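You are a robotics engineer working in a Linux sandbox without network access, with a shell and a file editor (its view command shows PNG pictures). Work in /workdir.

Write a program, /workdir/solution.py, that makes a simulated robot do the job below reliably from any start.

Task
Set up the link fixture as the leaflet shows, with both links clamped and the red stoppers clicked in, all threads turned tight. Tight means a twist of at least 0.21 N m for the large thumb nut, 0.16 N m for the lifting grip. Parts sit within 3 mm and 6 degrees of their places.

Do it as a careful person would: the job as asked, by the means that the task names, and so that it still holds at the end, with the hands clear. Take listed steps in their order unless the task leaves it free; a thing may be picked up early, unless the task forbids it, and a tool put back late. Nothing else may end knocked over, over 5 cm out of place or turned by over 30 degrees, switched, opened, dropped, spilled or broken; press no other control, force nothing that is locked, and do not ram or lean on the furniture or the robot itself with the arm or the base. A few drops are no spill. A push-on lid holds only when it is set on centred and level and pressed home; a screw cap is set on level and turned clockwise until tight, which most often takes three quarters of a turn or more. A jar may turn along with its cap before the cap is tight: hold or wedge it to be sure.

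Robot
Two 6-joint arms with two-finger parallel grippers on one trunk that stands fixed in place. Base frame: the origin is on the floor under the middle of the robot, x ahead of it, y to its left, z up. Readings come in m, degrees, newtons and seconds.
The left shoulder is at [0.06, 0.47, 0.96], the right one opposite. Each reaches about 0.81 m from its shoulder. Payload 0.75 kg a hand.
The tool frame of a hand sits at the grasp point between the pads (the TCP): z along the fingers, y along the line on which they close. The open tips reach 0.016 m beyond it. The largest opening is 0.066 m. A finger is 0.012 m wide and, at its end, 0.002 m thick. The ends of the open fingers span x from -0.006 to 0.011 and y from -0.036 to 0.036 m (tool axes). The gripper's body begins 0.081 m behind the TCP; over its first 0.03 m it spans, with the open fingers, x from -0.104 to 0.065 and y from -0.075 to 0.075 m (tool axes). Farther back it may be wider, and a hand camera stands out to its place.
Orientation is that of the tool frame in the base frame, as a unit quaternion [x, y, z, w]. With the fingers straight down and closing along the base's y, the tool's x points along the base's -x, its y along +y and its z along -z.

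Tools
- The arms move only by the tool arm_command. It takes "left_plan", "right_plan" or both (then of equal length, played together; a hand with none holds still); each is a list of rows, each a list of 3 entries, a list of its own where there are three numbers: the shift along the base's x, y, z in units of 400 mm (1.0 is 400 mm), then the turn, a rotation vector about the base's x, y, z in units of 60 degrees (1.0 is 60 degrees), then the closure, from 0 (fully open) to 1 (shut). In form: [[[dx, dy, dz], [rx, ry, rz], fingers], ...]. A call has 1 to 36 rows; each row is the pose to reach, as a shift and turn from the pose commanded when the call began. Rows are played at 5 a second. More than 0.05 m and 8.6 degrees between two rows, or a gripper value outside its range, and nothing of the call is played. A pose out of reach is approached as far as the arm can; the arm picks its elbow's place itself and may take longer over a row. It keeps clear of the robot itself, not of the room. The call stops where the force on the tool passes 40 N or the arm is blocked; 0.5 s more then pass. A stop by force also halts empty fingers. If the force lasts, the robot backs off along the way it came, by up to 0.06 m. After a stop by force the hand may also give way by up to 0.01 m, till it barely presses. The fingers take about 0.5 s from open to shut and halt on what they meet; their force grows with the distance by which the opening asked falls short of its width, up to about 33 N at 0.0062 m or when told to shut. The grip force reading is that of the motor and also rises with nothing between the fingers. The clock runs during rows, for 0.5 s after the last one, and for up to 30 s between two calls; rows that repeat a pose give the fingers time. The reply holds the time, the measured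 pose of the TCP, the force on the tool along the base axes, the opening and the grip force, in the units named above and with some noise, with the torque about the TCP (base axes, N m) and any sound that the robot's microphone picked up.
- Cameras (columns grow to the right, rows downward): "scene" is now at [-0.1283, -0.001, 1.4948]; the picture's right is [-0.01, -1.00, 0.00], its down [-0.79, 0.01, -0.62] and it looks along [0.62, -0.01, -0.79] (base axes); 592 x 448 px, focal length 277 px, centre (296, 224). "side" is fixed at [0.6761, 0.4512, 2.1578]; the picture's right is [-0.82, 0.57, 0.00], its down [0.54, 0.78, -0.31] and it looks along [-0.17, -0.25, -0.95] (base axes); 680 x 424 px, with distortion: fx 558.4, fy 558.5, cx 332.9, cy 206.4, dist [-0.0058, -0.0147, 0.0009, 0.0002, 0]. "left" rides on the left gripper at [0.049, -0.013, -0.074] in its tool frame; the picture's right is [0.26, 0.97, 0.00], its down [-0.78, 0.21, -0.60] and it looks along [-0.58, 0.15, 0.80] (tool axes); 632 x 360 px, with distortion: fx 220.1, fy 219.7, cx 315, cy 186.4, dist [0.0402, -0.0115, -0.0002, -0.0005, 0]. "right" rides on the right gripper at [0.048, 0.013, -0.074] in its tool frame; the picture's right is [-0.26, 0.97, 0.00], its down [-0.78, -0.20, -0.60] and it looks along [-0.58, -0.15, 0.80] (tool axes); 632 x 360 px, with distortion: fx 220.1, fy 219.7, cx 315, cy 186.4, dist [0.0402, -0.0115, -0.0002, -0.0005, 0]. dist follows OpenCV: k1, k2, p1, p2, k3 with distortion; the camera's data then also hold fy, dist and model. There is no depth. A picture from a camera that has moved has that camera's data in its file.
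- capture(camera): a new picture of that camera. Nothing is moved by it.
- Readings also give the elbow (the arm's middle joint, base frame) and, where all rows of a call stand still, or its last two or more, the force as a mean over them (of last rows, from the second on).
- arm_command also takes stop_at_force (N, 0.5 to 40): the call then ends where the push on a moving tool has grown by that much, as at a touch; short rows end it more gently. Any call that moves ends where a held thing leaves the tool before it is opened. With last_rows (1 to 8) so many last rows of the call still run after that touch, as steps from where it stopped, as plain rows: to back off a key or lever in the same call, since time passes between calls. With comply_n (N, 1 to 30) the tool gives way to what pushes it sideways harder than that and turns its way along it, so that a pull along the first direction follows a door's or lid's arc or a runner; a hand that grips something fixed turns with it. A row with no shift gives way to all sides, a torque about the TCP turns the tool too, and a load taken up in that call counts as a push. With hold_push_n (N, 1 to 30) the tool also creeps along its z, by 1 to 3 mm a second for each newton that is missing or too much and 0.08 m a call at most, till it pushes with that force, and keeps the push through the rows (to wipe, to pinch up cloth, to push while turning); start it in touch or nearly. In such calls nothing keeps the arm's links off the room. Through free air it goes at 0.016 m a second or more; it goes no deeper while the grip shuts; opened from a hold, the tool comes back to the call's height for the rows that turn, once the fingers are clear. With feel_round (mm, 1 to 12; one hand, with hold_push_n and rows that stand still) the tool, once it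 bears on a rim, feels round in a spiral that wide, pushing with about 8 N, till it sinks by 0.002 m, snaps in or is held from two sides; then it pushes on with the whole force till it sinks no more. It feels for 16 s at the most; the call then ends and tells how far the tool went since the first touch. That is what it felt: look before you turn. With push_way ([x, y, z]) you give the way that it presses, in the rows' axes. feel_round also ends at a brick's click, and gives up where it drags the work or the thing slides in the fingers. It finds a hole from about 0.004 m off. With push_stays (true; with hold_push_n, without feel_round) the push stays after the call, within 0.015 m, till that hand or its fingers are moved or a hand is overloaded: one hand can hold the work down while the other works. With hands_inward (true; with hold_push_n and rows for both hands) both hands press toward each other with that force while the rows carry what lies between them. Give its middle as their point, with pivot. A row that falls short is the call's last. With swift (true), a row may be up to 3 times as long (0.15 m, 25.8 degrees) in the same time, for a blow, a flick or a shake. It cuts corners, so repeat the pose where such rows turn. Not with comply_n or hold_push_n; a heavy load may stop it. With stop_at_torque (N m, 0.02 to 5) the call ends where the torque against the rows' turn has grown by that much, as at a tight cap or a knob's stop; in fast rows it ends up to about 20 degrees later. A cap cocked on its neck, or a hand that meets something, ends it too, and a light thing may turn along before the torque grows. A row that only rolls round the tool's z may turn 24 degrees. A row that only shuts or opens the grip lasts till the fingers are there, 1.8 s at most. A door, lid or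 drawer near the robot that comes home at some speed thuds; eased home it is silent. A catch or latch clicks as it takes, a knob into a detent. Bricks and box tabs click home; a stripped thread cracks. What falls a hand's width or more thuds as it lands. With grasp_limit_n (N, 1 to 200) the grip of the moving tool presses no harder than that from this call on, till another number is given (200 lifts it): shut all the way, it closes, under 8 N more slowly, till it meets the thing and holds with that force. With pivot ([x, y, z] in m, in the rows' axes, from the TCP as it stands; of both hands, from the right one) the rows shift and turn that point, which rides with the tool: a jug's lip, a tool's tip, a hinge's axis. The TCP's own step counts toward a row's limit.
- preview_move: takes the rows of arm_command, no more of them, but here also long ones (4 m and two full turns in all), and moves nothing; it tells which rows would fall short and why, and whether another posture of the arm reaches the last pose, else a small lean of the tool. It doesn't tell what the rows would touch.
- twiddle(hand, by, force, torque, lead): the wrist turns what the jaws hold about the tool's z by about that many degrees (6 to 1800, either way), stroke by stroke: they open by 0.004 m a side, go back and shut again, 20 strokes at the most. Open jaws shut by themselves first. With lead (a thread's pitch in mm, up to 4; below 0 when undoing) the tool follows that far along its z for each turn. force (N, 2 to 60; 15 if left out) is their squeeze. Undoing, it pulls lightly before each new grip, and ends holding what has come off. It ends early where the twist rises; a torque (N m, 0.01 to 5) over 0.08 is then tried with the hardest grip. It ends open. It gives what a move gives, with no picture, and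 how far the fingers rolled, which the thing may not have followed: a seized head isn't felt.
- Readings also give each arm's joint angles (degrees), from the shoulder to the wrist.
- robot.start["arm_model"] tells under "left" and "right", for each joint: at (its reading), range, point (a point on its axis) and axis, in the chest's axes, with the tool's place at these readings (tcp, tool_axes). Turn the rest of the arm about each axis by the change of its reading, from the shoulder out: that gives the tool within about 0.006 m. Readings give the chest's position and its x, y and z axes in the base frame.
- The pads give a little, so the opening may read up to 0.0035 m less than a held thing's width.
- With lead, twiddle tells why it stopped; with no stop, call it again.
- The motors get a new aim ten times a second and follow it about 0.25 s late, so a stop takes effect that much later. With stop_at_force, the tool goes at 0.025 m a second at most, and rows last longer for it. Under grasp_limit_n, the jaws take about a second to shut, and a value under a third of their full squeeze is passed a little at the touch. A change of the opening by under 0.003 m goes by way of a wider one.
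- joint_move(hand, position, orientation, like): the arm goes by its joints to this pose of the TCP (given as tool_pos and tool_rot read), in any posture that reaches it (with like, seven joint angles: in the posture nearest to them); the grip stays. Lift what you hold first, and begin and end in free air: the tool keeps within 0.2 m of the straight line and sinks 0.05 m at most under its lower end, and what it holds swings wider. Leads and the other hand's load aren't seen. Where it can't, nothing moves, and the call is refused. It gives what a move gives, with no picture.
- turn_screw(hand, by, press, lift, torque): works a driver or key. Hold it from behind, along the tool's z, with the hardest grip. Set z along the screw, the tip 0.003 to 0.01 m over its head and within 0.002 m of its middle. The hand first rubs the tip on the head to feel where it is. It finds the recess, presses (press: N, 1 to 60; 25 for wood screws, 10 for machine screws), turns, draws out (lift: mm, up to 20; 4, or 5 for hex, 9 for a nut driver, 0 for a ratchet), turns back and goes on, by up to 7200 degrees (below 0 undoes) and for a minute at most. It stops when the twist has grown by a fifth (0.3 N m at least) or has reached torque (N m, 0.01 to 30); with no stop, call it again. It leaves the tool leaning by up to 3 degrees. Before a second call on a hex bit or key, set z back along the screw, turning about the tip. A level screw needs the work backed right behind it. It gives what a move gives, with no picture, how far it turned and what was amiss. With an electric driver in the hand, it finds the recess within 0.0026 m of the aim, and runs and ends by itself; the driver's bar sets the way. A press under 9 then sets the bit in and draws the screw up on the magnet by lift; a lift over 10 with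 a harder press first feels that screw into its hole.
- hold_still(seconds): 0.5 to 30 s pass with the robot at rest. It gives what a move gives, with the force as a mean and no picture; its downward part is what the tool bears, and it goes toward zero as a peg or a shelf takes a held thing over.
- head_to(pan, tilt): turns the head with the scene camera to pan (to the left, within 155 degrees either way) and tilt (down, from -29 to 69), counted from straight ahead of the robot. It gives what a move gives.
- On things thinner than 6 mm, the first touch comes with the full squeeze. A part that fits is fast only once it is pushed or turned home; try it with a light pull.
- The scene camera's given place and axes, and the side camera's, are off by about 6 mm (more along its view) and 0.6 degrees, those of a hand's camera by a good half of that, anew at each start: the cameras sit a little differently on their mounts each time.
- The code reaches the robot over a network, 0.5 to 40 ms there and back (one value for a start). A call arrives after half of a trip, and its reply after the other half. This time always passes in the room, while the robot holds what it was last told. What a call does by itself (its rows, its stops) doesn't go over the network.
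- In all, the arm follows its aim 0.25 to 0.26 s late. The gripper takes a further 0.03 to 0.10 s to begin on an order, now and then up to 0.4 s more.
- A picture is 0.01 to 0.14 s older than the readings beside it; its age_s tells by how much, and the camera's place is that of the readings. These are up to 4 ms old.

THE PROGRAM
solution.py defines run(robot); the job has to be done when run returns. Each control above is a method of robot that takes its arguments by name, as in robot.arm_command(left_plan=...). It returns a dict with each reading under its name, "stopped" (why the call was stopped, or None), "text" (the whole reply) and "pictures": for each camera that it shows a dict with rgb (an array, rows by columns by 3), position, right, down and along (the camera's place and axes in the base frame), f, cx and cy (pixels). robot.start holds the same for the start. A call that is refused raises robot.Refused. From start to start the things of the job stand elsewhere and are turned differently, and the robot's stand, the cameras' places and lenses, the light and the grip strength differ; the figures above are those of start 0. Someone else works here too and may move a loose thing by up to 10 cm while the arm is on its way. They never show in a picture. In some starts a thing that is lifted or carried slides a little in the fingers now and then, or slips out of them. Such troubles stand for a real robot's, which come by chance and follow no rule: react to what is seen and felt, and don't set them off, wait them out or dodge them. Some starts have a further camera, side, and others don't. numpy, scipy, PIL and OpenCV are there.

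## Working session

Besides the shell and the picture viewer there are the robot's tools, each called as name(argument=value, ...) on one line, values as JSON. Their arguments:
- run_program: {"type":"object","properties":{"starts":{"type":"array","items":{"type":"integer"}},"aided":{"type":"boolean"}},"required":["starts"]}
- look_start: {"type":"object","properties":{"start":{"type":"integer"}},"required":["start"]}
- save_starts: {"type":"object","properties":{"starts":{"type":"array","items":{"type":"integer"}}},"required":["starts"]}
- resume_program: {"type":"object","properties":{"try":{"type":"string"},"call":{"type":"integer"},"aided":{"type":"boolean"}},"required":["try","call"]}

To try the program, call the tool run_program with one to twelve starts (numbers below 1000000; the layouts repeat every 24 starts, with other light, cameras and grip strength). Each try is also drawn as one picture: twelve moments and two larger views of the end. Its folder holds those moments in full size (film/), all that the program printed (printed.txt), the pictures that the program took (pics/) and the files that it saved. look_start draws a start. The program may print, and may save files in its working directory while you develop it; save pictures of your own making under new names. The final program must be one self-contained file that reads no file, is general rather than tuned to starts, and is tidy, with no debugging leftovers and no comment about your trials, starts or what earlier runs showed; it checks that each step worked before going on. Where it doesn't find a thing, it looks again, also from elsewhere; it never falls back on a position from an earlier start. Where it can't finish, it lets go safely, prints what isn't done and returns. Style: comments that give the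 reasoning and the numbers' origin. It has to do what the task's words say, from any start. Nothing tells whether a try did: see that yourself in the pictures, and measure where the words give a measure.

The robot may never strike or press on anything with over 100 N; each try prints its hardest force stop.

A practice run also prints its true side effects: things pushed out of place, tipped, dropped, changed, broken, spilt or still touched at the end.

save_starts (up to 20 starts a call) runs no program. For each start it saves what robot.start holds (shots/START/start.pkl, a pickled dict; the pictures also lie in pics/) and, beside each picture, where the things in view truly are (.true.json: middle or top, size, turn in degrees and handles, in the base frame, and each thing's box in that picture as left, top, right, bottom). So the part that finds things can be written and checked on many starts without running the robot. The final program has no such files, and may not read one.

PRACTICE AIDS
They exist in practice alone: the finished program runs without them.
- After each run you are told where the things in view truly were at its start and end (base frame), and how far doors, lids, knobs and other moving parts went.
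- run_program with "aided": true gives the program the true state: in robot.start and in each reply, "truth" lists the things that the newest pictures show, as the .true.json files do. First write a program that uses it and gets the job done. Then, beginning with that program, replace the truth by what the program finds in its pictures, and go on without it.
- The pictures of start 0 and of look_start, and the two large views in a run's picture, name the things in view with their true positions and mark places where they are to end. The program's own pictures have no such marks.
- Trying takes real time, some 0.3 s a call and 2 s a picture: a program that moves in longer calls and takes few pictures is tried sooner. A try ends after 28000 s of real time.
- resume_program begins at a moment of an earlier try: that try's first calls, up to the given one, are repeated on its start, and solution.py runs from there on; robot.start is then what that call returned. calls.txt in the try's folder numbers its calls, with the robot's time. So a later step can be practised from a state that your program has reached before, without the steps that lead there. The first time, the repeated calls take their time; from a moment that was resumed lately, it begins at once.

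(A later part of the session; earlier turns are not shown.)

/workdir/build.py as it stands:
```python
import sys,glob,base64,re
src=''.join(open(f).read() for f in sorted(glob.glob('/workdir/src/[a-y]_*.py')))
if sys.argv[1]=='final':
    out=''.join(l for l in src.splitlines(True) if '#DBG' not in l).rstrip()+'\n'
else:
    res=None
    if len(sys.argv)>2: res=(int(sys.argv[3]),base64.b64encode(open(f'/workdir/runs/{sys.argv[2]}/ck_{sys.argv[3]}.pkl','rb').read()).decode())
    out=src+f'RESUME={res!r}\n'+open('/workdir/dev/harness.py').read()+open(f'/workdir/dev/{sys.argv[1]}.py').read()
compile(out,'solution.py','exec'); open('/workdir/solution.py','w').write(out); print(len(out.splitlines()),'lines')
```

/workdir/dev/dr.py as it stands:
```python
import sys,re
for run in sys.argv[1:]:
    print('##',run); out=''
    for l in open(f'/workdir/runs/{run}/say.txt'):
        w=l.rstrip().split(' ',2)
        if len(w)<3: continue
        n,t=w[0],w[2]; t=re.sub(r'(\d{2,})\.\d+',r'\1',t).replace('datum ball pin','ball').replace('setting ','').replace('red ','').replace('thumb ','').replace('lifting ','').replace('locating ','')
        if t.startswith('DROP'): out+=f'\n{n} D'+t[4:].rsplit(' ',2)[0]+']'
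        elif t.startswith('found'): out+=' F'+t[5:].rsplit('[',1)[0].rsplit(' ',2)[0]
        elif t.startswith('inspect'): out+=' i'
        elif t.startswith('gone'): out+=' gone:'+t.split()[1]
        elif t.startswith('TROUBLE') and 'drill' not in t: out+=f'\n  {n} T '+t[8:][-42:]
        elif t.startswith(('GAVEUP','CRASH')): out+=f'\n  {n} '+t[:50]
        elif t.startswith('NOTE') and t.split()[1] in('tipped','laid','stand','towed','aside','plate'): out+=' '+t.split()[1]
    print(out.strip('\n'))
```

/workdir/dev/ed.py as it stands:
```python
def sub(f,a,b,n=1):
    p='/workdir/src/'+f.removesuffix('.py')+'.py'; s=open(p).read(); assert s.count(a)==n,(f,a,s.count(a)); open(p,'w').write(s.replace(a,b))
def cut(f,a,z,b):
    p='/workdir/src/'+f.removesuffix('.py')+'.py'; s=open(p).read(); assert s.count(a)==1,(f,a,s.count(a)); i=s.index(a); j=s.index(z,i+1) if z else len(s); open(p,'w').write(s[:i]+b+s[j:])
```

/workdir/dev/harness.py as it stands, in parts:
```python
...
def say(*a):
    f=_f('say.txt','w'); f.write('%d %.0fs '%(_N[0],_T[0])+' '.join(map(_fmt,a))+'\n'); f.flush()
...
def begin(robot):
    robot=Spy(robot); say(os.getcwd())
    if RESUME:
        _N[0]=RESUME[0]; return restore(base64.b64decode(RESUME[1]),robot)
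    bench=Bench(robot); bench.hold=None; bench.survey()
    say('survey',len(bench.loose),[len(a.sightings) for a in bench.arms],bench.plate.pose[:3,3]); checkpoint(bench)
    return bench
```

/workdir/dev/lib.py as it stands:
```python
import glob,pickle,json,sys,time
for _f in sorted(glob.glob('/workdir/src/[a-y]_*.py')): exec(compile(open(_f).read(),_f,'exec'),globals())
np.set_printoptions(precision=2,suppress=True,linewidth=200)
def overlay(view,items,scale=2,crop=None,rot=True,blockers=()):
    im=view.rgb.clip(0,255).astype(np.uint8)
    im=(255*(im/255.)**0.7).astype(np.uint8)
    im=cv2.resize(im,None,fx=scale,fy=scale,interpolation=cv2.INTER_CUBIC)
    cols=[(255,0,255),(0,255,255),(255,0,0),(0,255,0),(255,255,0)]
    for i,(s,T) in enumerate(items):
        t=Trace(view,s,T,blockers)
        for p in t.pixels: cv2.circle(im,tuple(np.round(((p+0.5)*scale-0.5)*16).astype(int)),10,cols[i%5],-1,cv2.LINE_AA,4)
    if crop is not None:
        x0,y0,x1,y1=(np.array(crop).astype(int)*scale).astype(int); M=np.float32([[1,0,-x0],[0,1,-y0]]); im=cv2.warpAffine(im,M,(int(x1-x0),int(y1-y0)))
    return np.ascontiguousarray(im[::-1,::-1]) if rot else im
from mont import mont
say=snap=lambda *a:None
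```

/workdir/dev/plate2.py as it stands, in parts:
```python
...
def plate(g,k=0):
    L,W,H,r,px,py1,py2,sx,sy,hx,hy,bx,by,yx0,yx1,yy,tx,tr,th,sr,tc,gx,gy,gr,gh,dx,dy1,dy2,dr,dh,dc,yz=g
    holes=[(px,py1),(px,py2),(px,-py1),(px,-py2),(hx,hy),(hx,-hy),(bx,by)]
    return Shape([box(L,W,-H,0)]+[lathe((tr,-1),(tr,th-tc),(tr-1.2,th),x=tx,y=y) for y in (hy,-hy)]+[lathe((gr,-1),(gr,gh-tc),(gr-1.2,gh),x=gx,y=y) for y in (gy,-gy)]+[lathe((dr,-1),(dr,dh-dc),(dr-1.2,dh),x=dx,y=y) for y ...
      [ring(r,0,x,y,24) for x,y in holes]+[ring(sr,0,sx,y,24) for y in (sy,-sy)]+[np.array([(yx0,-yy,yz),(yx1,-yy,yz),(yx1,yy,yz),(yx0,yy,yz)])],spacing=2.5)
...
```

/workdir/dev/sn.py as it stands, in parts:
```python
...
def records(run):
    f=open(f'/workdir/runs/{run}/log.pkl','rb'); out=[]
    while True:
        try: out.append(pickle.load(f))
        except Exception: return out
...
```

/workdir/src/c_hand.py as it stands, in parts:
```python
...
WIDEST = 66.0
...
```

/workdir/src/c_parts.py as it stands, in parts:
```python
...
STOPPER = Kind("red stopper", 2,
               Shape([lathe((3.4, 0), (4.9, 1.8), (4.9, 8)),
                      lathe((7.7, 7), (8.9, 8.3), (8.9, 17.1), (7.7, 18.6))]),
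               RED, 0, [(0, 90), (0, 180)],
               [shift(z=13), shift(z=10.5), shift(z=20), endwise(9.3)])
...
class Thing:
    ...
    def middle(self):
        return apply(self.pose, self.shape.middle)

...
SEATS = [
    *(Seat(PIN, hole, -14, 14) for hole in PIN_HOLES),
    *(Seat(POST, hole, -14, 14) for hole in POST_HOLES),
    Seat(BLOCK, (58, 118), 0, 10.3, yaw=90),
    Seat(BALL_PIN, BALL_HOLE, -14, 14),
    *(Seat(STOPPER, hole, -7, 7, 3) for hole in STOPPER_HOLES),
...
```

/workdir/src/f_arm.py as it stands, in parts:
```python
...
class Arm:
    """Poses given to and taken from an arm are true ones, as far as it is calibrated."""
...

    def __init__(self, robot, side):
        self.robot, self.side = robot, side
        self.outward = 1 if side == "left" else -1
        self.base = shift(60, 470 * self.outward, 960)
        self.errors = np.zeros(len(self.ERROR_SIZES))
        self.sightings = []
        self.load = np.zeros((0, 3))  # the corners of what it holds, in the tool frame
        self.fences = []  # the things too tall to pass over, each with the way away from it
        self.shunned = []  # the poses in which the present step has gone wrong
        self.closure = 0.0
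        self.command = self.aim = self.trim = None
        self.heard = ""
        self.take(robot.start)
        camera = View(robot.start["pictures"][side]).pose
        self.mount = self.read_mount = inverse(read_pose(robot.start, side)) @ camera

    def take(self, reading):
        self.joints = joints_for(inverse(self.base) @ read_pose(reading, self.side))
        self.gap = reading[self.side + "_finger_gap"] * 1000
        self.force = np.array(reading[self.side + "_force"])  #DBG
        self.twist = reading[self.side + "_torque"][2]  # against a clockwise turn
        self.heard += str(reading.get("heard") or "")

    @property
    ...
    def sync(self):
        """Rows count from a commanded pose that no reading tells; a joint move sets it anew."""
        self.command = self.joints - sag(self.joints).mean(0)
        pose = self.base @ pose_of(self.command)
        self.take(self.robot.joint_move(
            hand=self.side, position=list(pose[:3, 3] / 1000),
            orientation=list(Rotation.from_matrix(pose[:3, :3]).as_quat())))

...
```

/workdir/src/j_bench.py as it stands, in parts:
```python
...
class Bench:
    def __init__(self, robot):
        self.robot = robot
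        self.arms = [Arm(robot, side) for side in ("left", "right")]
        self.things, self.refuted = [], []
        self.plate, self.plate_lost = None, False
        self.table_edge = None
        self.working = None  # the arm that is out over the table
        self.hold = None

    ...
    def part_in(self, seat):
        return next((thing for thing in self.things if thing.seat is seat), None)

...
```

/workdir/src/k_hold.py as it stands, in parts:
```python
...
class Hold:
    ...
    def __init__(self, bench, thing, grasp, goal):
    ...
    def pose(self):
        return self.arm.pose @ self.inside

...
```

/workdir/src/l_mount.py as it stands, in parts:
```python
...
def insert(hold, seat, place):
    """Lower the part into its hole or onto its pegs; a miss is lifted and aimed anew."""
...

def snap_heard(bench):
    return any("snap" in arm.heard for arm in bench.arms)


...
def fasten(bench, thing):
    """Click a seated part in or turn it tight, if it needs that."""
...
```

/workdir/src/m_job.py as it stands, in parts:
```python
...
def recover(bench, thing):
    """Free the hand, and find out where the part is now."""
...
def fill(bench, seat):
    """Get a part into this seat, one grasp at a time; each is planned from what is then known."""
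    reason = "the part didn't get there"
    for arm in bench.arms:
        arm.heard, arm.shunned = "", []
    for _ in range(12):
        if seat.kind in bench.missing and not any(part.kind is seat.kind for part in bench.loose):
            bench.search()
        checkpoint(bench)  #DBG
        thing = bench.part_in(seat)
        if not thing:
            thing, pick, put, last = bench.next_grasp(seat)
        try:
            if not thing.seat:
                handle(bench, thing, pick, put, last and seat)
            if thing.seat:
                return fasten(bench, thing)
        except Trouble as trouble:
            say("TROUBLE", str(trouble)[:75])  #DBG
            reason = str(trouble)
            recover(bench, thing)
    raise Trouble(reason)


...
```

run_program(starts=[112,113,114,115,116,122,127,129])

```text
start 112: the program ran to its end; ended at 1946 s after 916 calls; force stops 0; side effects: none; picture: runs/030_start112/film.png
truly, at the start (base frame, m): locating pin middle [0.66, 0.463, 0.758], turned -156.0 degrees; locating pin middle [0.568, 0.489, 0.758], turned -71.0 degrees; locating pin middle [0.651, 0.299, 0.758], turned 81.0 degrees; locating pin middle [0.64, 0.398, 0.758], turned 95.0 degrees; heel post middle [0.652, 0.182, 0.766], turned 140.0 degrees; heel post middle [0.332, -0.015, 0.766], turned 122.0 degrees; datum ball pin middle [0.422, 0.402, 0.765], turned -30.0 degrees; setting block middle [0.342, -0.292, 0.752], turned 166.0 degrees; milled link middle [0.375, 0.288, 0.748], turned 27.0 degrees; fixture strap middle [0.639, 0.055, 0.746], turned 163.0 degrees; thick washer middle [0.386, -0.165, 0.758], turned -100.0 degrees; milled link middle [0.348, 0.437, 0.748], turned -90.0 degrees; fixture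 strap middle [0.541, -0.15, 0.746], turned 90.0 degrees; thick washer middle [0.376, -0.221, 0.758], turned -100.0 degrees; chip stopper middle [0.344, 0.101, 0.749], turned 166.0 degrees; chip stopper middle [0.374, 0.217, 0.749], turned -51.0 degrees
truly, at the end (base frame, m): locating pin middle [0.456, 0.046, 0.767], turned 155.0 degrees; locating pin middle [0.456, -0.008, 0.767], turned -123.0 degrees; locating pin middle [0.455, 0.15, 0.767], turned 79.0 degrees; locating pin middle [0.455, 0.096, 0.767], turned 57.0 degrees; heel post middle [0.536, 0.124, 0.775], turned 170.0 degrees; heel post middle [0.537, 0.02, 0.775], turned 175.0 degrees; datum ball pin middle [0.557, -0.05, 0.774], turned -103.0 degrees; setting block middle [0.555, 0.19, 0.775], turned -89.0 degrees; milled link middle [0.456, 0.019, 0.783], turned -89.0 degrees; fixture strap middle [0.497, 0.124, 0.797], turned -90.0 degrees; thick washer middle [0.499, 0.02, 0.805], turned -58.0 degrees; milled link middle [0.455, 0.123, 0.783], turned 90.0 degrees; fixture strap middle [0.497, 0.02, 0.797], turned -90.0 degrees; thick washer middle [0.498, 0.124, 0.805], turned -174.0 degrees; chip stopper middle [0.439, 0.198, 0.766], turned -50.0 degrees; large thumb nut middle [0.498, 0.124, 0.816], turned -2.0 degrees
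The fixture is set up.

start 113: the program ran to its end; ended at 1636 s after 898 calls; force stops 0; side effects: none; picture: runs/030_start113/film.png
truly, at the start (base frame, m): locating pin middle [0.589, 0.419, 0.758], turned 133.0 degrees; locating pin middle [0.476, 0.273, 0.758], turned -90.0 degrees; locating pin middle [0.547, 0.489, 0.758], turned 43.0 degrees; locating pin middle [0.455, 0.461, 0.758], turned 44.0 degrees; heel post middle [0.699, 0.372, 0.766], turned 52.0 degrees; heel post middle [0.72, 0.328, 0.766], turned 170.0 degrees; datum ball pin middle [0.391, 0.319, 0.765], turned -116.0 degrees; setting block middle [0.692, -0.421, 0.752], turned -109.0 degrees; milled link middle [0.425, 0.164, 0.748], turned 112.0 degrees; fixture strap middle [0.571, -0.247, 0.746], turned -156.0 degrees; thick washer middle [0.474, -0.2, 0.758], turned -66.0 degrees; milled link middle [0.349, 0.151, 0.748], turned 99.0 degrees; fixture strap middle [0.651, -0.219, 0.746], turned 2.0 degrees; thick washer middle [0.497, -0.251, 0.758], turned -66.0 degrees; chip stopper middle [0.398, 0.055, 0.749], turned -1.0 degrees; chip stopper middle [0.353, 0.235, 0.749], turned -102.0 degrees
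truly, at the end (base frame, m): locating pin middle [0.502, -0.006, 0.767], turned 75.0 degrees; locating pin middle [0.504, 0.044, 0.767], turned -109.0 degrees; locating pin middle [0.501, -0.059, 0.767], turned -57.0 degrees; locating pin middle [0.505, 0.098, 0.767], turned 4.0 degrees; heel post middle [0.583, -0.034, 0.775], turned -29.0 degrees; heel post middle [0.585, 0.069, 0.775], turned 168.0 degrees; datum ball pin middle [0.601, -0.105, 0.774], turned -176.0 degrees; setting block middle [0.607, 0.135, 0.775], turned 89.0 degrees; milled link middle [0.504, 0.071, 0.783], turned 89.0 degrees; fixture strap middle [0.543, -0.033, 0.797], turned -92.0 degrees; thick washer middle [0.545, -0.033, 0.805], turned -53.0 degrees; milled link middle [0.502, -0.033, 0.783], turned 89.0 degrees; fixture strap middle [0.547, 0.07, 0.797], turned -91.0 degrees; thick washer middle [0.547, 0.07, 0.805], turned 47.0 degrees; chip stopper middle [0.485, -0.107, 0.766], turned -20.0 degrees; chip stopper middle [0.491, 0.147, 0.766], turned -95.0 degrees
The fixture is set up.

start 114: the program ran to its end; ended at 1683 s after 875 calls; force stops 0; side effects: none; picture: runs/030_start114/film.png
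truly, at the start (base frame, m): locating pin middle [0.357, 0.274, 0.758], turned 45.0 degrees; locating pin middle [0.616, 0.197, 0.758], turned -125.0 degrees; locating pin middle [0.639, 0.254, 0.758], turned 151.0 degrees; locating pin middle [0.642, 0.024, 0.758], turned 76.0 degrees; heel post middle [0.679, 0.308, 0.766], turned -59.0 degrees; heel post middle [0.347, 0.123, 0.766], turned -113.0 degrees; datum ball pin middle [0.377, 0.395, 0.765], turned 84.0 degrees; setting block middle [0.382, -0.431, 0.752], turned -77.0 degrees; milled link middle [0.337, 0.024, 0.748], turned 153.0 degrees; fixture strap middle [0.73, -0.299, 0.746], turned -153.0 degrees; thick washer middle [0.457, -0.228, 0.758], turned -90.0 degrees; milled link middle [0.356, 0.498, 0.748], turned -125.0 degrees; fixture strap middle [0.326, -0.404, 0.746], turned 167.0 degrees; thick washer middle [0.457, -0.284, 0.758], turned -90.0 degrees; chip stopper middle [0.418, 0.307, 0.749], turned -116.0 degrees; chip stopper middle [0.393, 0.132, 0.749], turned -114.0 degrees
truly, at the end (base frame, m): locating pin middle [0.454, -0.059, 0.767], turned -16.0 degrees; locating pin middle [0.456, 0.044, 0.767], turned -147.0 degrees; locating pin middle [0.455, -0.005, 0.767], turned 119.0 degrees; locating pin middle [0.456, 0.098, 0.767], turned 136.0 degrees; heel post middle [0.537, 0.071, 0.775], turned -59.0 degrees; heel post middle [0.535, -0.033, 0.775], turned -166.0 degrees; datum ball pin middle [0.554, -0.104, 0.774], turned 4.0 degrees; setting block middle [0.558, 0.136, 0.775], turned 88.0 degrees; milled link middle [0.455, -0.032, 0.783], turned 89.0 degrees; fixture strap middle [0.498, 0.071, 0.797], turned -91.0 degrees; thick washer middle [0.498, -0.033,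 0.805], turned -74.0 degrees; milled link middle [0.457, 0.071, 0.783], turned 89.0 degrees; fixture strap middle [0.496, -0.033, 0.797], turned -91.0 degrees; thick washer middle [0.499, 0.072, 0.805], turned 3.0 degrees; chip stopper middle [0.442, 0.147, 0.766], turned -139.0 degrees; chip stopper middle [0.438, -0.107, 0.766], turned -149.0 degrees
The fixture is set up.

start 115: the program ran to its end; ended at 1824 s after 964 calls; force stops 0; side effects: none; picture: runs/030_start115/film.png
truly, at the start (base frame, m): locating pin middle [0.443, 0.422, 0.758], turned 5.0 degrees; locating pin middle [0.665, 0.186, 0.758], turned 117.0 degrees; locating pin middle [0.623, -0.074, 0.758], turned -46.0 degrees; locating pin middle [0.634, 0.136, 0.758], turned 166.0 degrees; heel post middle [0.399, 0.321, 0.766], turned 28.0 degrees; heel post middle [0.358, 0.349, 0.766], turned 81.0 degrees; datum ball pin middle [0.509, 0.462, 0.765], turned -14.0 degrees; setting block middle [0.563, -0.32, 0.752], turned -70.0 degrees; milled link middle [0.318, 0.177, 0.748], turned 147.0 degrees; fixture strap middle [0.313, -0.231, 0.746], turned -164.0 degrees; thick washer middle [0.335, -0.079, 0.758], turned -76.0 degrees; milled link middle [0.681, 0.266, 0.748], turned -106.0 degrees; fixture strap middle [0.574, -0.205, 0.746], turned 15.0 degrees; thick washer middle [0.348, -0.133, 0.758], turned -76.0 degrees; chip stopper middle [0.422, 0.214, 0.749], turned -92.0 degrees; chip stopper middle [0.345, 0.294, 0.749], turned -21.0 degrees
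truly, at the end (base frame, m): locating pin middle [0.457, 0.045, 0.767], turned 102.0 degrees; locating pin middle [0.458, -0.059, 0.767], turned -33.0 degrees; locating pin middle [0.458, -0.005, 0.767], turned 146.0 degrees; heel post middle [0.539, -0.031, 0.775], turned -49.0 degrees; heel post middle [0.537, 0.073, 0.775], turned 147.0 degrees; datum ball pin middle [0.559, -0.101, 0.774], turned -91.0 degrees; setting block middle [0.557, 0.139, 0.775], turned -89.0 degrees; milled link middle [0.458, -0.031, 0.783], turned 90.0 degrees; fixture strap middle [0.5, -0.031, 0.797], turned -89.0 degrees; thick washer middle [0.501, -0.031, 0.805], turned -81.0 degrees; milled link middle [0.457, 0.072, 0.783], turned -91.0 degrees; fixture strap middle [0.498, 0.073, 0.797], turned -89.0 degrees; thick washer middle [0.5, 0.072, 0.805], turned -45.0 degrees; chip stopper middle [0.443, -0.107, 0.766], turned -106.0 degrees; chip stopper middle [0.441, 0.147, 0.766], turned -49.0 degrees; large thumb nut middle [0.5, 0.072, 0.816], turned 6.0 degrees
The fixture is set up.

start 116: the program ran to its end; ended at 1771 s after 974 calls; force stops 0; side effects: none; picture: runs/030_start116/film.png
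truly, at the start (base frame, m): locating pin middle [0.608, 0.479, 0.758], turned 95.0 degrees; locating pin middle [0.354, 0.324, 0.758], turned 25.0 degrees; locating pin middle [0.471, 0.26, 0.758], turned -105.0 degrees; locating pin middle [0.514, 0.214, 0.758], turned -63.0 degrees; heel post middle [0.7, 0.275, 0.75], turned 90.0 degrees; heel post middle [0.426, 0.203, 0.766], turned 19.0 degrees; datum ball pin middle [0.71, 0.135, 0.765], turned -128.0 degrees; setting block middle [0.397, -0.149, 0.752], turned 57.0 degrees; milled link middle [0.416, 0.041, 0.748], turned -64.0 degrees; fixture strap middle [0.631, -0.256, 0.746], turned 120.0 degrees; thick washer middle [0.526, -0.238, 0.758], turned -85.0 degrees; milled link middle [0.447, 0.368, 0.748], turned 64.0 degrees; fixture strap middle [0.396, -0.236, 0.746], turned 143.0 degrees; thick washer middle [0.53, -0.294, 0.758], turned -85.0 degrees; chip stopper middle [0.694, 0.358, 0.749], turned 152.0 degrees; chip stopper middle [0.336, 0.229, 0.749], turned 101.0 degrees
truly, at the end (base frame, m): locating pin middle [0.505, -0.005, 0.767], turned 54.0 degrees; locating pin middle [0.504, 0.099, 0.767], turned 11.0 degrees; locating pin middle [0.505, 0.045, 0.767], turned -117.0 degrees; locating pin middle [0.506, -0.059, 0.767], turned -37.0 degrees; heel post middle [0.585, 0.074, 0.775], turned 46.0 degrees; heel post middle [0.586, -0.03, 0.775], turned -49.0 degrees; datum ball pin middle [0.607, -0.101, 0.774], turned -140.0 degrees; setting block middle [0.605, 0.139, 0.775], turned 91.0 degrees; milled link middle [0.505, -0.032, 0.783], turned -90.0 degrees; fixture strap middle [0.545, 0.073, 0.797], turned -89.0 degrees; thick washer middle [0.548, -0.031, 0.805], turned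 -51.0 degrees; milled link middle [0.505, 0.072, 0.783], turned -90.0 degrees; fixture strap middle [0.547, -0.031, 0.797], turned -89.0 degrees; thick washer middle [0.548, 0.073, 0.805], turned -114.0 degrees; chip stopper middle [0.491, -0.107, 0.766], turned 93.0 degrees; chip stopper middle [0.488, 0.147, 0.766], turned 104.0 degrees
The fixture is set up.

start 122: the program ran to its end; ended at 1669 s after 887 calls; force stops 0; side effects: none; picture: runs/030_start122/film.png
truly, at the start (base frame, m): locating pin middle [0.647, 0.205, 0.758], turned -14.0 degrees; locating pin middle [0.41, 0.452, 0.758], turned 5.0 degrees; locating pin middle [0.474, 0.256, 0.758], turned 96.0 degrees; locating pin middle [0.38, 0.136, 0.758], turned -60.0 degrees; heel post middle [0.651, 0.325, 0.766], turned 3.0 degrees; heel post middle [0.393, 0.238, 0.766], turned 81.0 degrees; datum ball pin middle [0.388, 0.372, 0.765], turned -165.0 degrees; setting block middle [0.332, 0.069, 0.752], turned 151.0 degrees; milled link middle [0.369, 0.302, 0.748], turned -2.0 degrees; fixture strap middle [0.61, -0.153, 0.746], turned 52.0 degrees; thick washer middle [0.449, -0.177, 0.758], turned -87.0 degrees; milled link middle [0.323, 0.439, 0.748], turned 99.0 degrees; fixture strap middle [0.369, -0.11, 0.746], turned 171.0 degrees; thick washer middle [0.451, -0.233, 0.758], turned -87.0 degrees; chip stopper middle [0.51, 0.478, 0.749], turned 69.0 degrees; chip stopper middle [0.612, 0.143, 0.749], turned 116.0 degrees
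truly, at the end (base frame, m): locating pin middle [0.457, -0.007, 0.767], turned -9.0 degrees; locating pin middle [0.454, 0.15, 0.767], turned -58.0 degrees; locating pin middle [0.456, 0.047, 0.767], turned 80.0 degrees; locating pin middle [0.455, 0.096, 0.767], turned -55.0 degrees; heel post middle [0.537, 0.021, 0.775], turned 13.0 degrees; heel post middle [0.535, 0.125, 0.775], turned 114.0 degrees; datum ball pin middle [0.558, -0.049, 0.774], turned 119.0 degrees; setting block middle [0.554, 0.191, 0.775], turned -89.0 degrees; milled link middle [0.456, 0.02, 0.783], turned -88.0 degrees; fixture strap middle [0.497, 0.124, 0.797], turned -89.0 degrees; thick washer middle [0.499, 0.021, 0.805], turned -53.0 degrees; milled link middle [0.455, 0.123, 0.783], turned -88.0 degrees; fixture strap middle [0.498, 0.021, 0.797], turned -89.0 degrees; thick washer middle [0.497, 0.124, 0.805], turned -151.0 degrees; chip stopper middle [0.438, 0.198, 0.766], turned -20.0 degrees; chip stopper middle [0.443, -0.056, 0.766], turned 77.0 degrees
The fixture is set up.

start 127: the program ran to its end; ended at 1820 s after 966 calls; force stops 0; side effects: none; picture: runs/030_start127/film.png
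truly, at the start (base frame, m): locating pin middle [0.683, 0.227, 0.758], turned -156.0 degrees; locating pin middle [0.755, 0.282, 0.758], turned -16.0 degrees; locating pin middle [0.586, 0.525, 0.758], turned -60.0 degrees; locating pin middle [0.669, 0.446, 0.758], turned -77.0 degrees; heel post middle [0.41, 0.247, 0.766], turned 156.0 degrees; heel post middle [0.371, 0.036, 0.766], turned -48.0 degrees; datum ball pin middle [0.386, 0.299, 0.765], turned -65.0 degrees; setting block middle [0.432, -0.096, 0.752], turned 98.0 degrees; milled link middle [0.441, 0.403, 0.748], turned -50.0 degrees; fixture strap middle [0.623, -0.061, 0.746], turned -84.0 degrees; thick washer middle [0.522, -0.075, 0.758], turned -98.0 degrees; milled link middle [0.425, 0.551, 0.748], turned -86.0 degrees; fixture strap middle [0.722, -0.284, 0.746], turned 169.0 degrees; thick washer middle [0.514, -0.13, 0.758], turned -98.0 degrees; chip stopper middle [0.377, 0.457, 0.749], turned 89.0 degrees; chip stopper middle [0.438, 0.2, 0.749], turned 28.0 degrees
truly, at the end (base frame, m): locating pin middle [0.506, 0.042, 0.767], turned -172.0 degrees; locating pin middle [0.506, 0.199, 0.767], turned -81.0 degrees; locating pin middle [0.506, 0.145, 0.767], turned -112.0 degrees; locating pin middle [0.506, 0.095, 0.767], turned -118.0 degrees; heel post middle [0.587, 0.172, 0.775], turned 180.0 degrees; heel post middle [0.587, 0.068, 0.775], turned 14.0 degrees; datum ball pin middle [0.606, -0.002, 0.774], turned -105.0 degrees; setting block middle [0.607, 0.238, 0.775], turned 89.0 degrees; milled link middle [0.506, 0.068, 0.783], turned -90.0 degrees; fixture strap middle [0.548, 0.171, 0.797], turned -90.0 degrees; thick washer middle [0.548, 0.068, 0.805], turned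 -97.0 degrees; milled link middle [0.506, 0.173, 0.783], turned 90.0 degrees; fixture strap middle [0.547, 0.068, 0.797], turned -90.0 degrees; thick washer middle [0.549, 0.172, 0.805], turned -42.0 degrees; chip stopper middle [0.491, 0.247, 0.766], turned 48.0 degrees; chip stopper middle [0.49, -0.007, 0.766], turned 18.0 degrees
The fixture is set up.

start 129: the program ran to its end; ended at 1903 s after 1012 calls; force stops 0; side effects: none; picture: runs/030_start129/film.png
truly, at the start (base frame, m): locating pin middle [0.7, 0.301, 0.758], turned -3.0 degrees; locating pin middle [0.4, 0.102, 0.758], turned 80.0 degrees; locating pin middle [0.43, 0.258, 0.758], turned -17.0 degrees; locating pin middle [0.549, 0.475, 0.758], turned -159.0 degrees; heel post middle [0.625, 0.202, 0.766], turned -4.0 degrees; heel post middle [0.43, 0.177, 0.766], turned -42.0 degrees; datum ball pin middle [0.491, 0.425, 0.765], turned -91.0 degrees; setting block middle [0.569, -0.402, 0.752], turned 180.0 degrees; milled link middle [0.362, 0.376, 0.748], turned 96.0 degrees; fixture strap middle [0.611, -0.205, 0.746], turned 50.0 degrees; thick washer middle [0.391, -0.093, 0.758], turned -65.0 degrees; milled link middle [0.441, 0.35, 0.748], turned 61.0 degrees; fixture strap middle [0.626, -0.32, 0.746], turned 115.0 degrees; thick washer middle [0.415, -0.144, 0.758], turned -65.0 degrees; chip stopper middle [0.71, 0.386, 0.749], turned 34.0 degrees; chip stopper middle [0.658, -0.054, 0.749], turned 38.0 degrees
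truly, at the end (base frame, m): locating pin middle [0.505, -0.059, 0.767], turned -40.0 degrees; locating pin middle [0.505, -0.005, 0.767], turned 72.0 degrees; locating pin middle [0.506, 0.045, 0.767], turned -32.0 degrees; locating pin middle [0.506, 0.099, 0.767], turned 146.0 degrees; heel post middle [0.587, 0.071, 0.775], turned 15.0 degrees; heel post middle [0.586, -0.033, 0.775], turned -112.0 degrees; datum ball pin middle [0.605, -0.103, 0.774], turned -163.0 degrees; setting block middle [0.608, 0.137, 0.775], turned -91.0 degrees; milled link middle [0.506, 0.072, 0.783], turned 90.0 degrees; fixture strap middle [0.548, 0.071, 0.797], turned -90.0 degrees; thick washer middle [0.548, -0.033, 0.805], turned -81.0 degrees; milled link middle [0.505, -0.032, 0.783], turned -91.0 degrees; fixture strap middle [0.546, -0.032, 0.797], turned -90.0 degrees; thick washer middle [0.549, 0.071, 0.805], turned -16.0 degrees; chip stopper middle [0.489, -0.107, 0.765], turned -44.0 degrees; chip stopper middle [0.492, 0.147, 0.766], turned 43.0 degrees
The fixture is set up.
```

```bash
cd /workdir; R=$(ls runs | grep ^030); python dev/dr.py $R | cut -c1-220; python dev/probes.py 30 | tail -8; cat dev/tight.py | head -30; python dev/tight.py $R | cut -c1-200; grep -h "heard" runs/030*/say.txt | cut -d' ' -f3- | sort | uniq -c; grep -c SLID runs/030*/say.txt | tr '\n' ' '
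```

```text
## 030_start112
 towed i F strap [658 154 745] 0.55 towed i F strap [631 298 745] 0.51 towed i F strap [668 401 746] 0.29 plate plate
## 030_start113
 i F block [681 -421 754] 1.07 towed i F strap [548 -293 745] 1.25 plate plate plate plate
## 030_start114
  339 T the strap isn't where it should be i F strap [379 -434 743] 0.56 towed i F strap [616 -396 746] 1.00 plate plate plate
## 030_start115
  79 T  held thing left the tool; the commanded p i F pin [408 426 748] 90
  273 T the block isn't where it should be i F block [393 .33 752] 0.76 i F block [393 .28 752] 0.82 towed i F link [621 404 747] 0.13
## 030_start116
 plate plate
## 030_start122
  272 T the stopper isn't where it should be i F stopper [591 473 749] 89 i F stopper [591 473 749] 89 towed i F strap [541 -180 746] 0.89 plate plate plate
## 030_start127
 towed i F strap [610 -331 748] 0.28 towed i F strap [609 -71 747] 0.42
  427 T the strap isn't where it should be i F strap [394 171 746] 0.68 i F strap [395 171 745] 0.62
## 030_start129
  283 T the stopper isn't where it should be i F stopper [740 448 750] 89 i F stopper [741 448 749] 89 towed i F strap [474 -249 745] 0.76 plate plate plate plate
030_start116 134 locating pin 10.0 [-0.65, -0.34, -4.67]
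030_start116 670 thumb nut 20.0 [-1.61, -1.73, -2.65]
030_start122 172 heel post 10.0 [-0.94, -1.11, -4.64]
030_start122 603 thumb nut 42.5 [-0.77, -1.57, -1.33, -1.1, -1.54]
030_start127 458 washer 42.5 [-0.68, -1.12, -6.5]
030_start129 69 locating pin 20.0 [-0.63, -0.02, -4.64]
030_start129 372 link 42.5 [0.16, 0.7, 0.54, 0.33, 0.46, -7.33]
030_start129 529 washer 40.0 [-0.92, -1.22, -1.54]
import sys,re
for run in sys.argv[1:]:
    out=[]
    for l in open(f'/workdir/runs/{run}/say.txt'):
        w=l.split()
        if len(w)<3: continue
        if w[2]=='==': kind=w[4]; on=False
        if w[2]=='sweep' and kind in('nut','grip'): out.append([f'{kind} {w[3][0]}{w[4]}',0,'']); on=True
        if w[2]=='stroke': out[-1][1]+=1
        if w[2]=='snug': out[-1][2]+=' '+w[-1].replace('0.','.')
        if 'torque grew' in l: out[-1][2]+=' T'
        if 'crack' in l: out[-1][2]+=' CRACK'
        if w[2]=='seated' and on and out[-1][2]: out[-1][2]+=' h'+re.search(r'\[(.*?)\]',l).group(1).split()[2]
    print(run[4:],' | '.join('%s %d%s'%tuple(o) for o in out))
start112 nut l25 18 T h-1.7 .18 .13 .40 .42 h-1.5 | nut l10 15 T h-2.0 .06 .30 .37 .31 .12 .05 .37 .22 .13 .09 .36 .21 .11 .15 .34 .28 .13 .23 h-1.6 | grip r15 9 T h-.62 .19 .53 h-.40 | grip l10 10 T 
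start113 nut r30 22 T h-.85 .52 h-.48 | nut l20 19 T h-1.7 .41 .47 h-1.0 | grip r15 9 T h-.60 .32 .29 .70 h-.86 | grip l10 9 T h-.77 .34 .57 h-1.3
start114 nut r25 17 T h-1.1 .32 .38 .25 .15 .21 .30 .22 .08 .12 .22 .19 .09 .29 .31 .19 .11 h-.85 | nut l10 15 T h-2.1 .36 .33 .21 .15 .09 .33 .19 .09 .19 .25 .18 .13 .26 .30 .19 .09 .31 .31 h-1.7 | g
start115 nut r20 18 T h-2.0 .12 .28 .35 .50 h-1.2 | nut l10 15 T h-1.7 .40 .41 .28 .12 .27 .41 .22 .07 .34 .34 .21 .00 .39 .31 .20 .13 .29 .01 h-1.6 | grip r10 9 T h-1.0 .22 .62 h.03 | grip l10 10 T h
start116 nut r30 23 T h-1.3 .17 .22 .37 .38 .19 .09 .12 .31 .26 .13 .27 .37 h-1.1 | nut l25 22 T h-1.4 .12 .22 .36 .45 h-1.2 | grip r15 10 T h-1.4 .33 .47 h.15 | grip l10 10 T h-1.6 .32 .44 h-.49
start122 nut l25 19 T h-1.2 .29 .17 .22 .42 h-1.2 | nut l10 15 T h-1.9 .45 h-1.0 | grip r15 11 T h.16 .30 .38 h-1.2 | grip l10 10 .32 .43 h-.80
start127 nut l30 21 T h-1.1 .18 .14 .39 .42 h-1.2 | nut l10 15 T h-1.5 .23 .16 .19 .41 .21 .14 .21 .37 .23 .11 .23 .30 .18 .08 .26 .32 .11 .22 h-1.5 | grip r40 16 T h-.35 .33 .43 h-.31 | grip l10 9 T 
start129 nut r35 24 T h-1.4 .19 .25 .49 h-.46 | nut l25 19 T h-1.5 .45 h-1.0 | grip r20 12 .34 .54 h-.36 | grip l10 10 .29 .48 h-.28
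      1 TEXT None ['heard: pop']
     16 TEXT None ['heard: snap']
runs/030_start112/say.txt:1 runs/030_start113/say.txt:2 runs/030_start114/say.txt:2 runs/030_start115/say.txt:0 runs/030_start116/say.txt:0 runs/030_start122/say.txt:1 runs/030_start127/say.txt:0 runs/030_start129/say.txt:2 
```

```bash
cd /workdir; grep -l "heard: pop" runs/*/say.txt; f=$(grep -l "heard: pop" runs/030*/say.txt); grep -B14 -A8 "heard: pop" $f | cut -c1-130; rm -f pics/a.png; ls runs/030_start112/film | head -20; python -c "
from PIL import Image
im=Image.open('runs/030_start112/film.png'); print(im.size); w,h=im.size; im.crop((0,int(h*0.55),w,h)).save('pics/a.png')"
```

```text
runs/030_start129/say.txt
310 537s miss [.52 -.52 2.8] [-.16 -.58 -.30] 3.70
314 541s refit 0.80 0.80 [1.5 2.4 -.21]
314 541s == red stopper 8.02 [('right', 50.0)] [351.5 -167.7 748.9]
317 553s refit 0.69 0.70 [.71 .63 -.54]
319 557s refit 0.70 0.73 [.13 -.32 .42]
320 558s miss [1.0 -.15 1.5] [-.67 .50 -.94] 1.50
321 559s closed 16.50 17.80 [-.33 -.48 1.3]
322 559s held 0.62 [.61 -.01 .12 .25 -.53 -.27] 16.50
326 569s held 0.66 [-.32 -.20 -.09 .32 .00 -.34] 16.50
326 569s plate 0.74 [-.31 .66 .31]
327 570s miss [.34 -.64 .87] [-.25 -.19 -.44] 1.30
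328 572s TEXT None ['heard: snap']
328 572s miss [.55 -1.0 1.1] [-.42 .45 -.79] 1.30
328 572s probe -5.36
329 573s TEXT None ['heard: pop']
332 576s plate 0.78 [-.24 .48 -.08]
332 576s seated 0.84 [-.23 -.10 .63 1.2 -.34 -.03]
332 576s == red stopper 22.53 [('right', 47.5), ('left', 15.0)] [655.1 -45.8 749.4]
334 584s refit 0.66 0.66 [.13 -.24 -.07]
336 588s refit 0.57 0.82 [-.78 -.47 .83]
337 589s miss [.76 1.1 .90] [.04 1.6 -.86] 1.20
338 590s closed 16.30 17.80 [.85 -1.0 -.34]
339 590s held 0.89 [-1.4 .08 1.2 -.09 -.29 .11] 16.30
00_0s.png
01_34s.png
02_72s.png
03_137s.png
04_252s.png
05_421s.png
06_673s.png
07_929s.png
08_1276s.png
09_1491s.png
10_1749s.png
11_1946s.png
(1280, 1000)
```

View /workdir/pics/a.png

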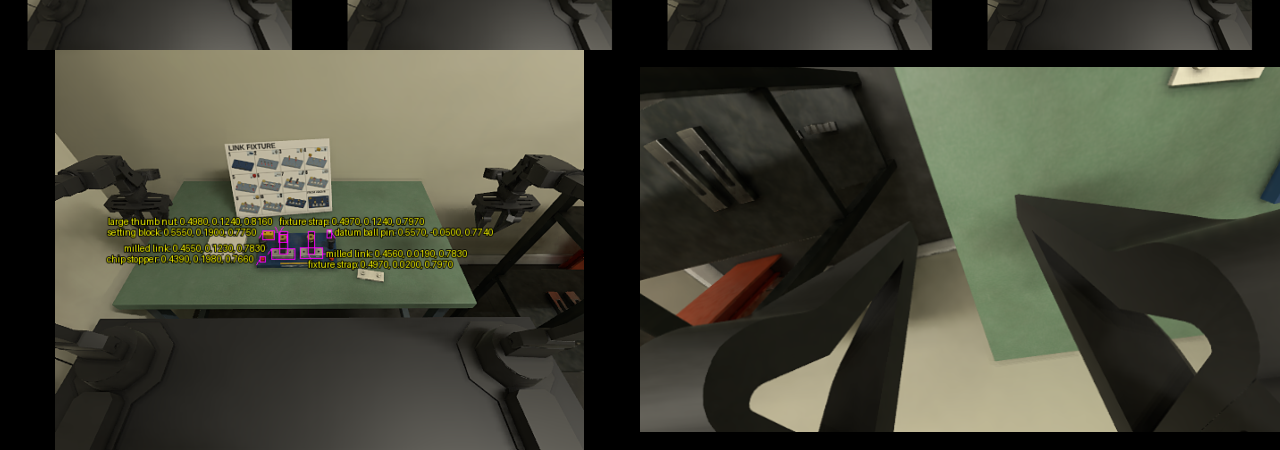

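```bash
cd /workdir; rm -f pics/a.png; python -c "
from PIL import Image
a=Image.open('runs/030_start112/film/11_1946s.png'); print(a.size)
import glob
b=Image.open(sorted(glob.glob('runs/030_start129/film/*'))[-1])
o=Image.new('RGB',(1200,400))
for k,im in enumerate((a,b)):
    w,h=im.size; o.paste(im.crop((int(w*.36),int(h*.38),int(w*.58),int(h*.575))).resize((600,400),Image.LANCZOS),(600*k,0))
o.save('pics/a.png')"; grep -h -B3 -A1 "heard: snap" runs/02[128]*/say.txt runs/030*/say.txt | grep -A1 "heard: snap" | grep -v -e snap -e '^--' | awk '{print $3}' | sort | uniq -c; cat > /tmp/t9.py <<'EOF'
import sys; sys.path.insert(0,'/workdir/dev')
from sn import *
run='030_start129'; L=records(run)
for l in L:
    if 'r' in l and 327<=l['n']<=331 and l['name']!='capture': r=l['r']; print(l['n'],r['right_force'],r['right_tool_pos'],r.get('heard'),r['right_finger_gap'])
EOF
python /tmp/t9.py
```

```text
(640, 400)
      2 miss
      5 plate
     47 pressed
      3 wiggled
327 [0.5, 0.8, 1.3] [0.4928, -0.1016, 0.8008] None 0.0167
328 [4.2, 1.9, 1.3] [0.4917, -0.1027, 0.7886] snap 0.0167
329 [-0.6, -2.1, 2.3] [0.4916, -0.1027, 0.7883] pop 0.0167
330 [1.4, 1.1, 1.8] [0.4915, -0.1024, 0.7884] None 0.0313
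331 [4.5, 5.7, -1.8] [0.4916, -0.1014, 0.8227] None 0.0313
```

View /workdir/pics/a.png

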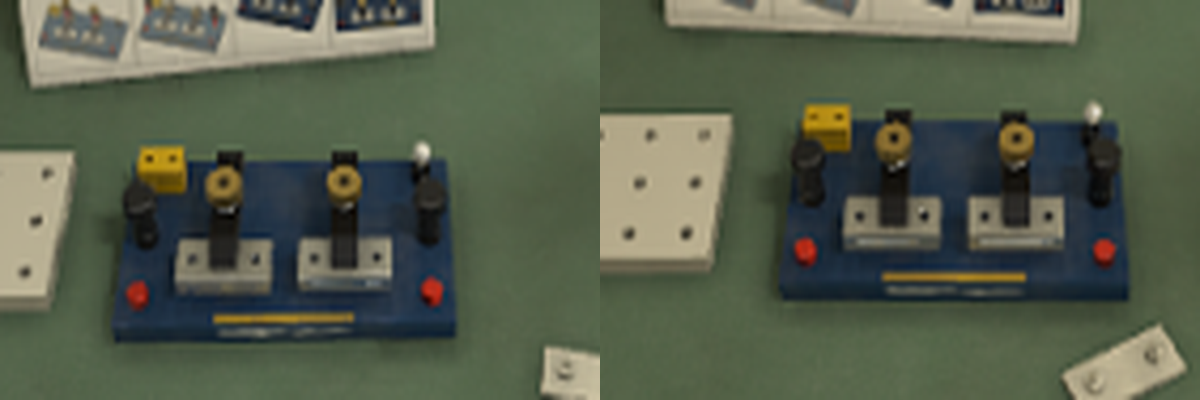

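```bash
cd /workdir; cat > /tmp/e6.py <<'EOF'
import sys; sys.path.insert(0,'/workdir/dev')
from ed import *
sub('f_arm','''    def __init__(self, robot, side):
        self.robot, self.side = robot, side
''','''    def __init__(self, robot, side, sounds):
        self.robot, self.side, self.sounds = robot, side, sounds
''')
sub('f_arm','''        self.heard = ""
''','')
sub('f_arm','''        self.heard += str(reading.get("heard") or "")
''','''        self.sounds.append(str(reading.get("heard") or ""))
''')
sub('j_bench','''        self.arms = [Arm(robot, side) for side in ("left", "right")]
''','''        self.sounds = []  # what was heard during the present step
        self.arms = [Arm(robot, side, self.sounds) for side in ("left", "right")]
''')
sub('l_mount','''def snap_heard(bench):
    return any("snap" in arm.heard for arm in bench.arms)
''','''def latched(bench):
    """A stopper snaps as its catch takes, and pops if a side load undoes that again."""
    heard = " ".join(bench.sounds)
    return heard.rfind("snap") > heard.rfind("pop")
''')
sub('l_mount','snap_heard(bench)','latched(bench)',2)
sub('m_job','''    for arm in bench.arms:
        arm.heard, arm.shunned = "", []
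''','''    bench.sounds.clear()
    for arm in bench.arms:
        arm.shunned = []
''')
EOF
python /tmp/e6.py; cat > dev/exp18.py <<'EOF'
def run(robot):
    bench=begin(robot); arm=bench.working=bench.arms[1]; bench.sounds=[]
    for a in bench.arms: a.sounds=bench.sounds; a.take(robot.start); a.closure=1-a.gap/WIDEST; a.sync()
    seat=SEATS[8]; t=min((t for t in bench.loose if t.kind is STOPPER),key=lambda t:np.linalg.norm(t.middle[:2]-(351,-167)))
    t.pose,t.seat=bench.plate.pose@seat.pose,seat
    try:
        try: fasten(bench,t)
        except Trouble as e:
            say('TROUBLE',e); recover(bench,t); bench.part_in(seat).seat=None; fill(bench,seat)
    except Exception: say('CRASH',traceback.format_exc()[-600:])
EOF
python build.py exp18 030_start129 314; grep -n "Arm(" dev/*.py | cut -c1-100 | head -5
```

```text
2393 lines
dev/cal1.py:6:    plate=spot_plate(View(P('scene')[0])); arms=[Arm(r,x) for x in ('left','right')]; 
dev/det0.py:7:    plate=CAL[s][0]; arms=[Arm(r,x) for x in ('left','right')]; V=[]
```

resume_program(try="030_start129", call=331)

```text
start 129: the program ran to its end; ended at 592 s after 9 calls; force stops 0; side effects: none; picture: runs/031_start129/film.png
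truly, at the start (base frame, m): locating pin middle [0.7, 0.301, 0.758], turned -3.0 degrees; locating pin middle [0.4, 0.102, 0.758], turned 80.0 degrees; locating pin middle [0.43, 0.258, 0.758], turned -17.0 degrees; locating pin middle [0.549, 0.475, 0.758], turned -159.0 degrees; heel post middle [0.625, 0.202, 0.766], turned -4.0 degrees; heel post middle [0.43, 0.177, 0.766], turned -42.0 degrees; datum ball pin middle [0.491, 0.425, 0.765], turned -91.0 degrees; setting block middle [0.569, -0.402, 0.752], turned 180.0 degrees; milled link middle [0.362, 0.376, 0.748], turned 96.0 degrees; fixture strap middle [0.611, -0.205, 0.746], turned 50.0 degrees; thick washer middle [0.391, -0.093, 0.758], turned -65.0 degrees; milled link middle [0.441, 0.35, 0.748], turned 61.0 degrees; fixture strap middle [0.626, -0.32, 0.746], turned 115.0 degrees; thick washer middle [0.415, -0.144, 0.758], turned -65.0 degrees; chip stopper middle [0.71, 0.386, 0.749], turned 34.0 degrees; chip stopper middle [0.658, -0.054, 0.749], turned 38.0 degrees
truly, at the end (base frame, m): locating pin middle [0.507, -0.059, 0.767], turned -39.0 degrees; locating pin middle [0.507, -0.005, 0.767], turned 72.0 degrees; locating pin middle [0.507, 0.045, 0.767], turned -27.0 degrees; locating pin middle [0.507, 0.099, 0.767], turned 153.0 degrees; heel post middle [0.588, 0.072, 0.775], turned 16.0 degrees; heel post middle [0.588, -0.032, 0.775], turned -112.0 degrees; datum ball pin middle [0.608, -0.102, 0.774], turned -163.0 degrees; setting block middle [0.608, 0.138, 0.775], turned -91.0 degrees; milled link middle [0.362, 0.376, 0.748], turned 96.0 degrees; fixture strap middle [0.611, -0.205, 0.746], turned 50.0 degrees; thick washer middle [0.391, -0.093, 0.758], turned -65.0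 degrees; milled link middle [0.441, 0.35, 0.748], turned 61.0 degrees; fixture strap middle [0.626, -0.32, 0.746], turned 115.0 degrees; thick washer middle [0.415, -0.144, 0.758], turned -65.0 degrees; chip stopper middle [0.492, -0.107, 0.766], turned -43.0 degrees; chip stopper middle [0.658, -0.054, 0.749], turned 38.0 degrees
```

```bash
cd /workdir; cut -c1-120 runs/031_start129/say.txt; python dev/tight.py 030_start112 030_start114 030_start115 030_start127 028_start96 028_start108 028_start109 028_start111 | sed -E 's/ h-?[0-9.]+//g' | awk -F'|' '{printf "%s:", substr($1,1,8); for(i=1;i<=NF;i++){n=split($i,a," ");m=0;c=0;for(j=1;j<=n;j++) if(a[j]~/^\.[0-9]+$/){c++; if(a[j]+0>m)m=a[j]+0}; printf " %.2f(%d)",m,c}; print ""}'
```

```text
0 0s /workdir/runs/031_start129
316 577s sweep right 10 19
318 584s plate 0.72 [.08 -.38 .06]
318 584s seated 0.69 [-.70 -.25 1.6 -.13 -.12 .01]
320 588s miss [.30 .29 .49] [-.49 -.60 -.79] 1.70
321 589s TEXT None ['heard: snap']
321 589s pressed [.26 .19 -1.9] [3.2 1.6 13.3]
start112: 0.42(4) 0.37(18) 0.53(2) 0.40(2)
start114: 0.38(16) 0.36(18) 0.41(4) 0.42(1)
start115: 0.50(4) 0.41(18) 0.62(2) 0.53(2)
start127: 0.42(4) 0.41(18) 0.43(2) 0.43(1)
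start96 : 0.44(11) 0.40(13) 0.44(1) 0.40(3)
start108: 0.49(1) 0.49(3) 0.42(1) 0.38(2)
start109: 0.42(1) 0.45(2) 0.62(1) 0.46(2)
start111: 0.44(3) 0.44(5) 0.53(1) 0.50(1)
```

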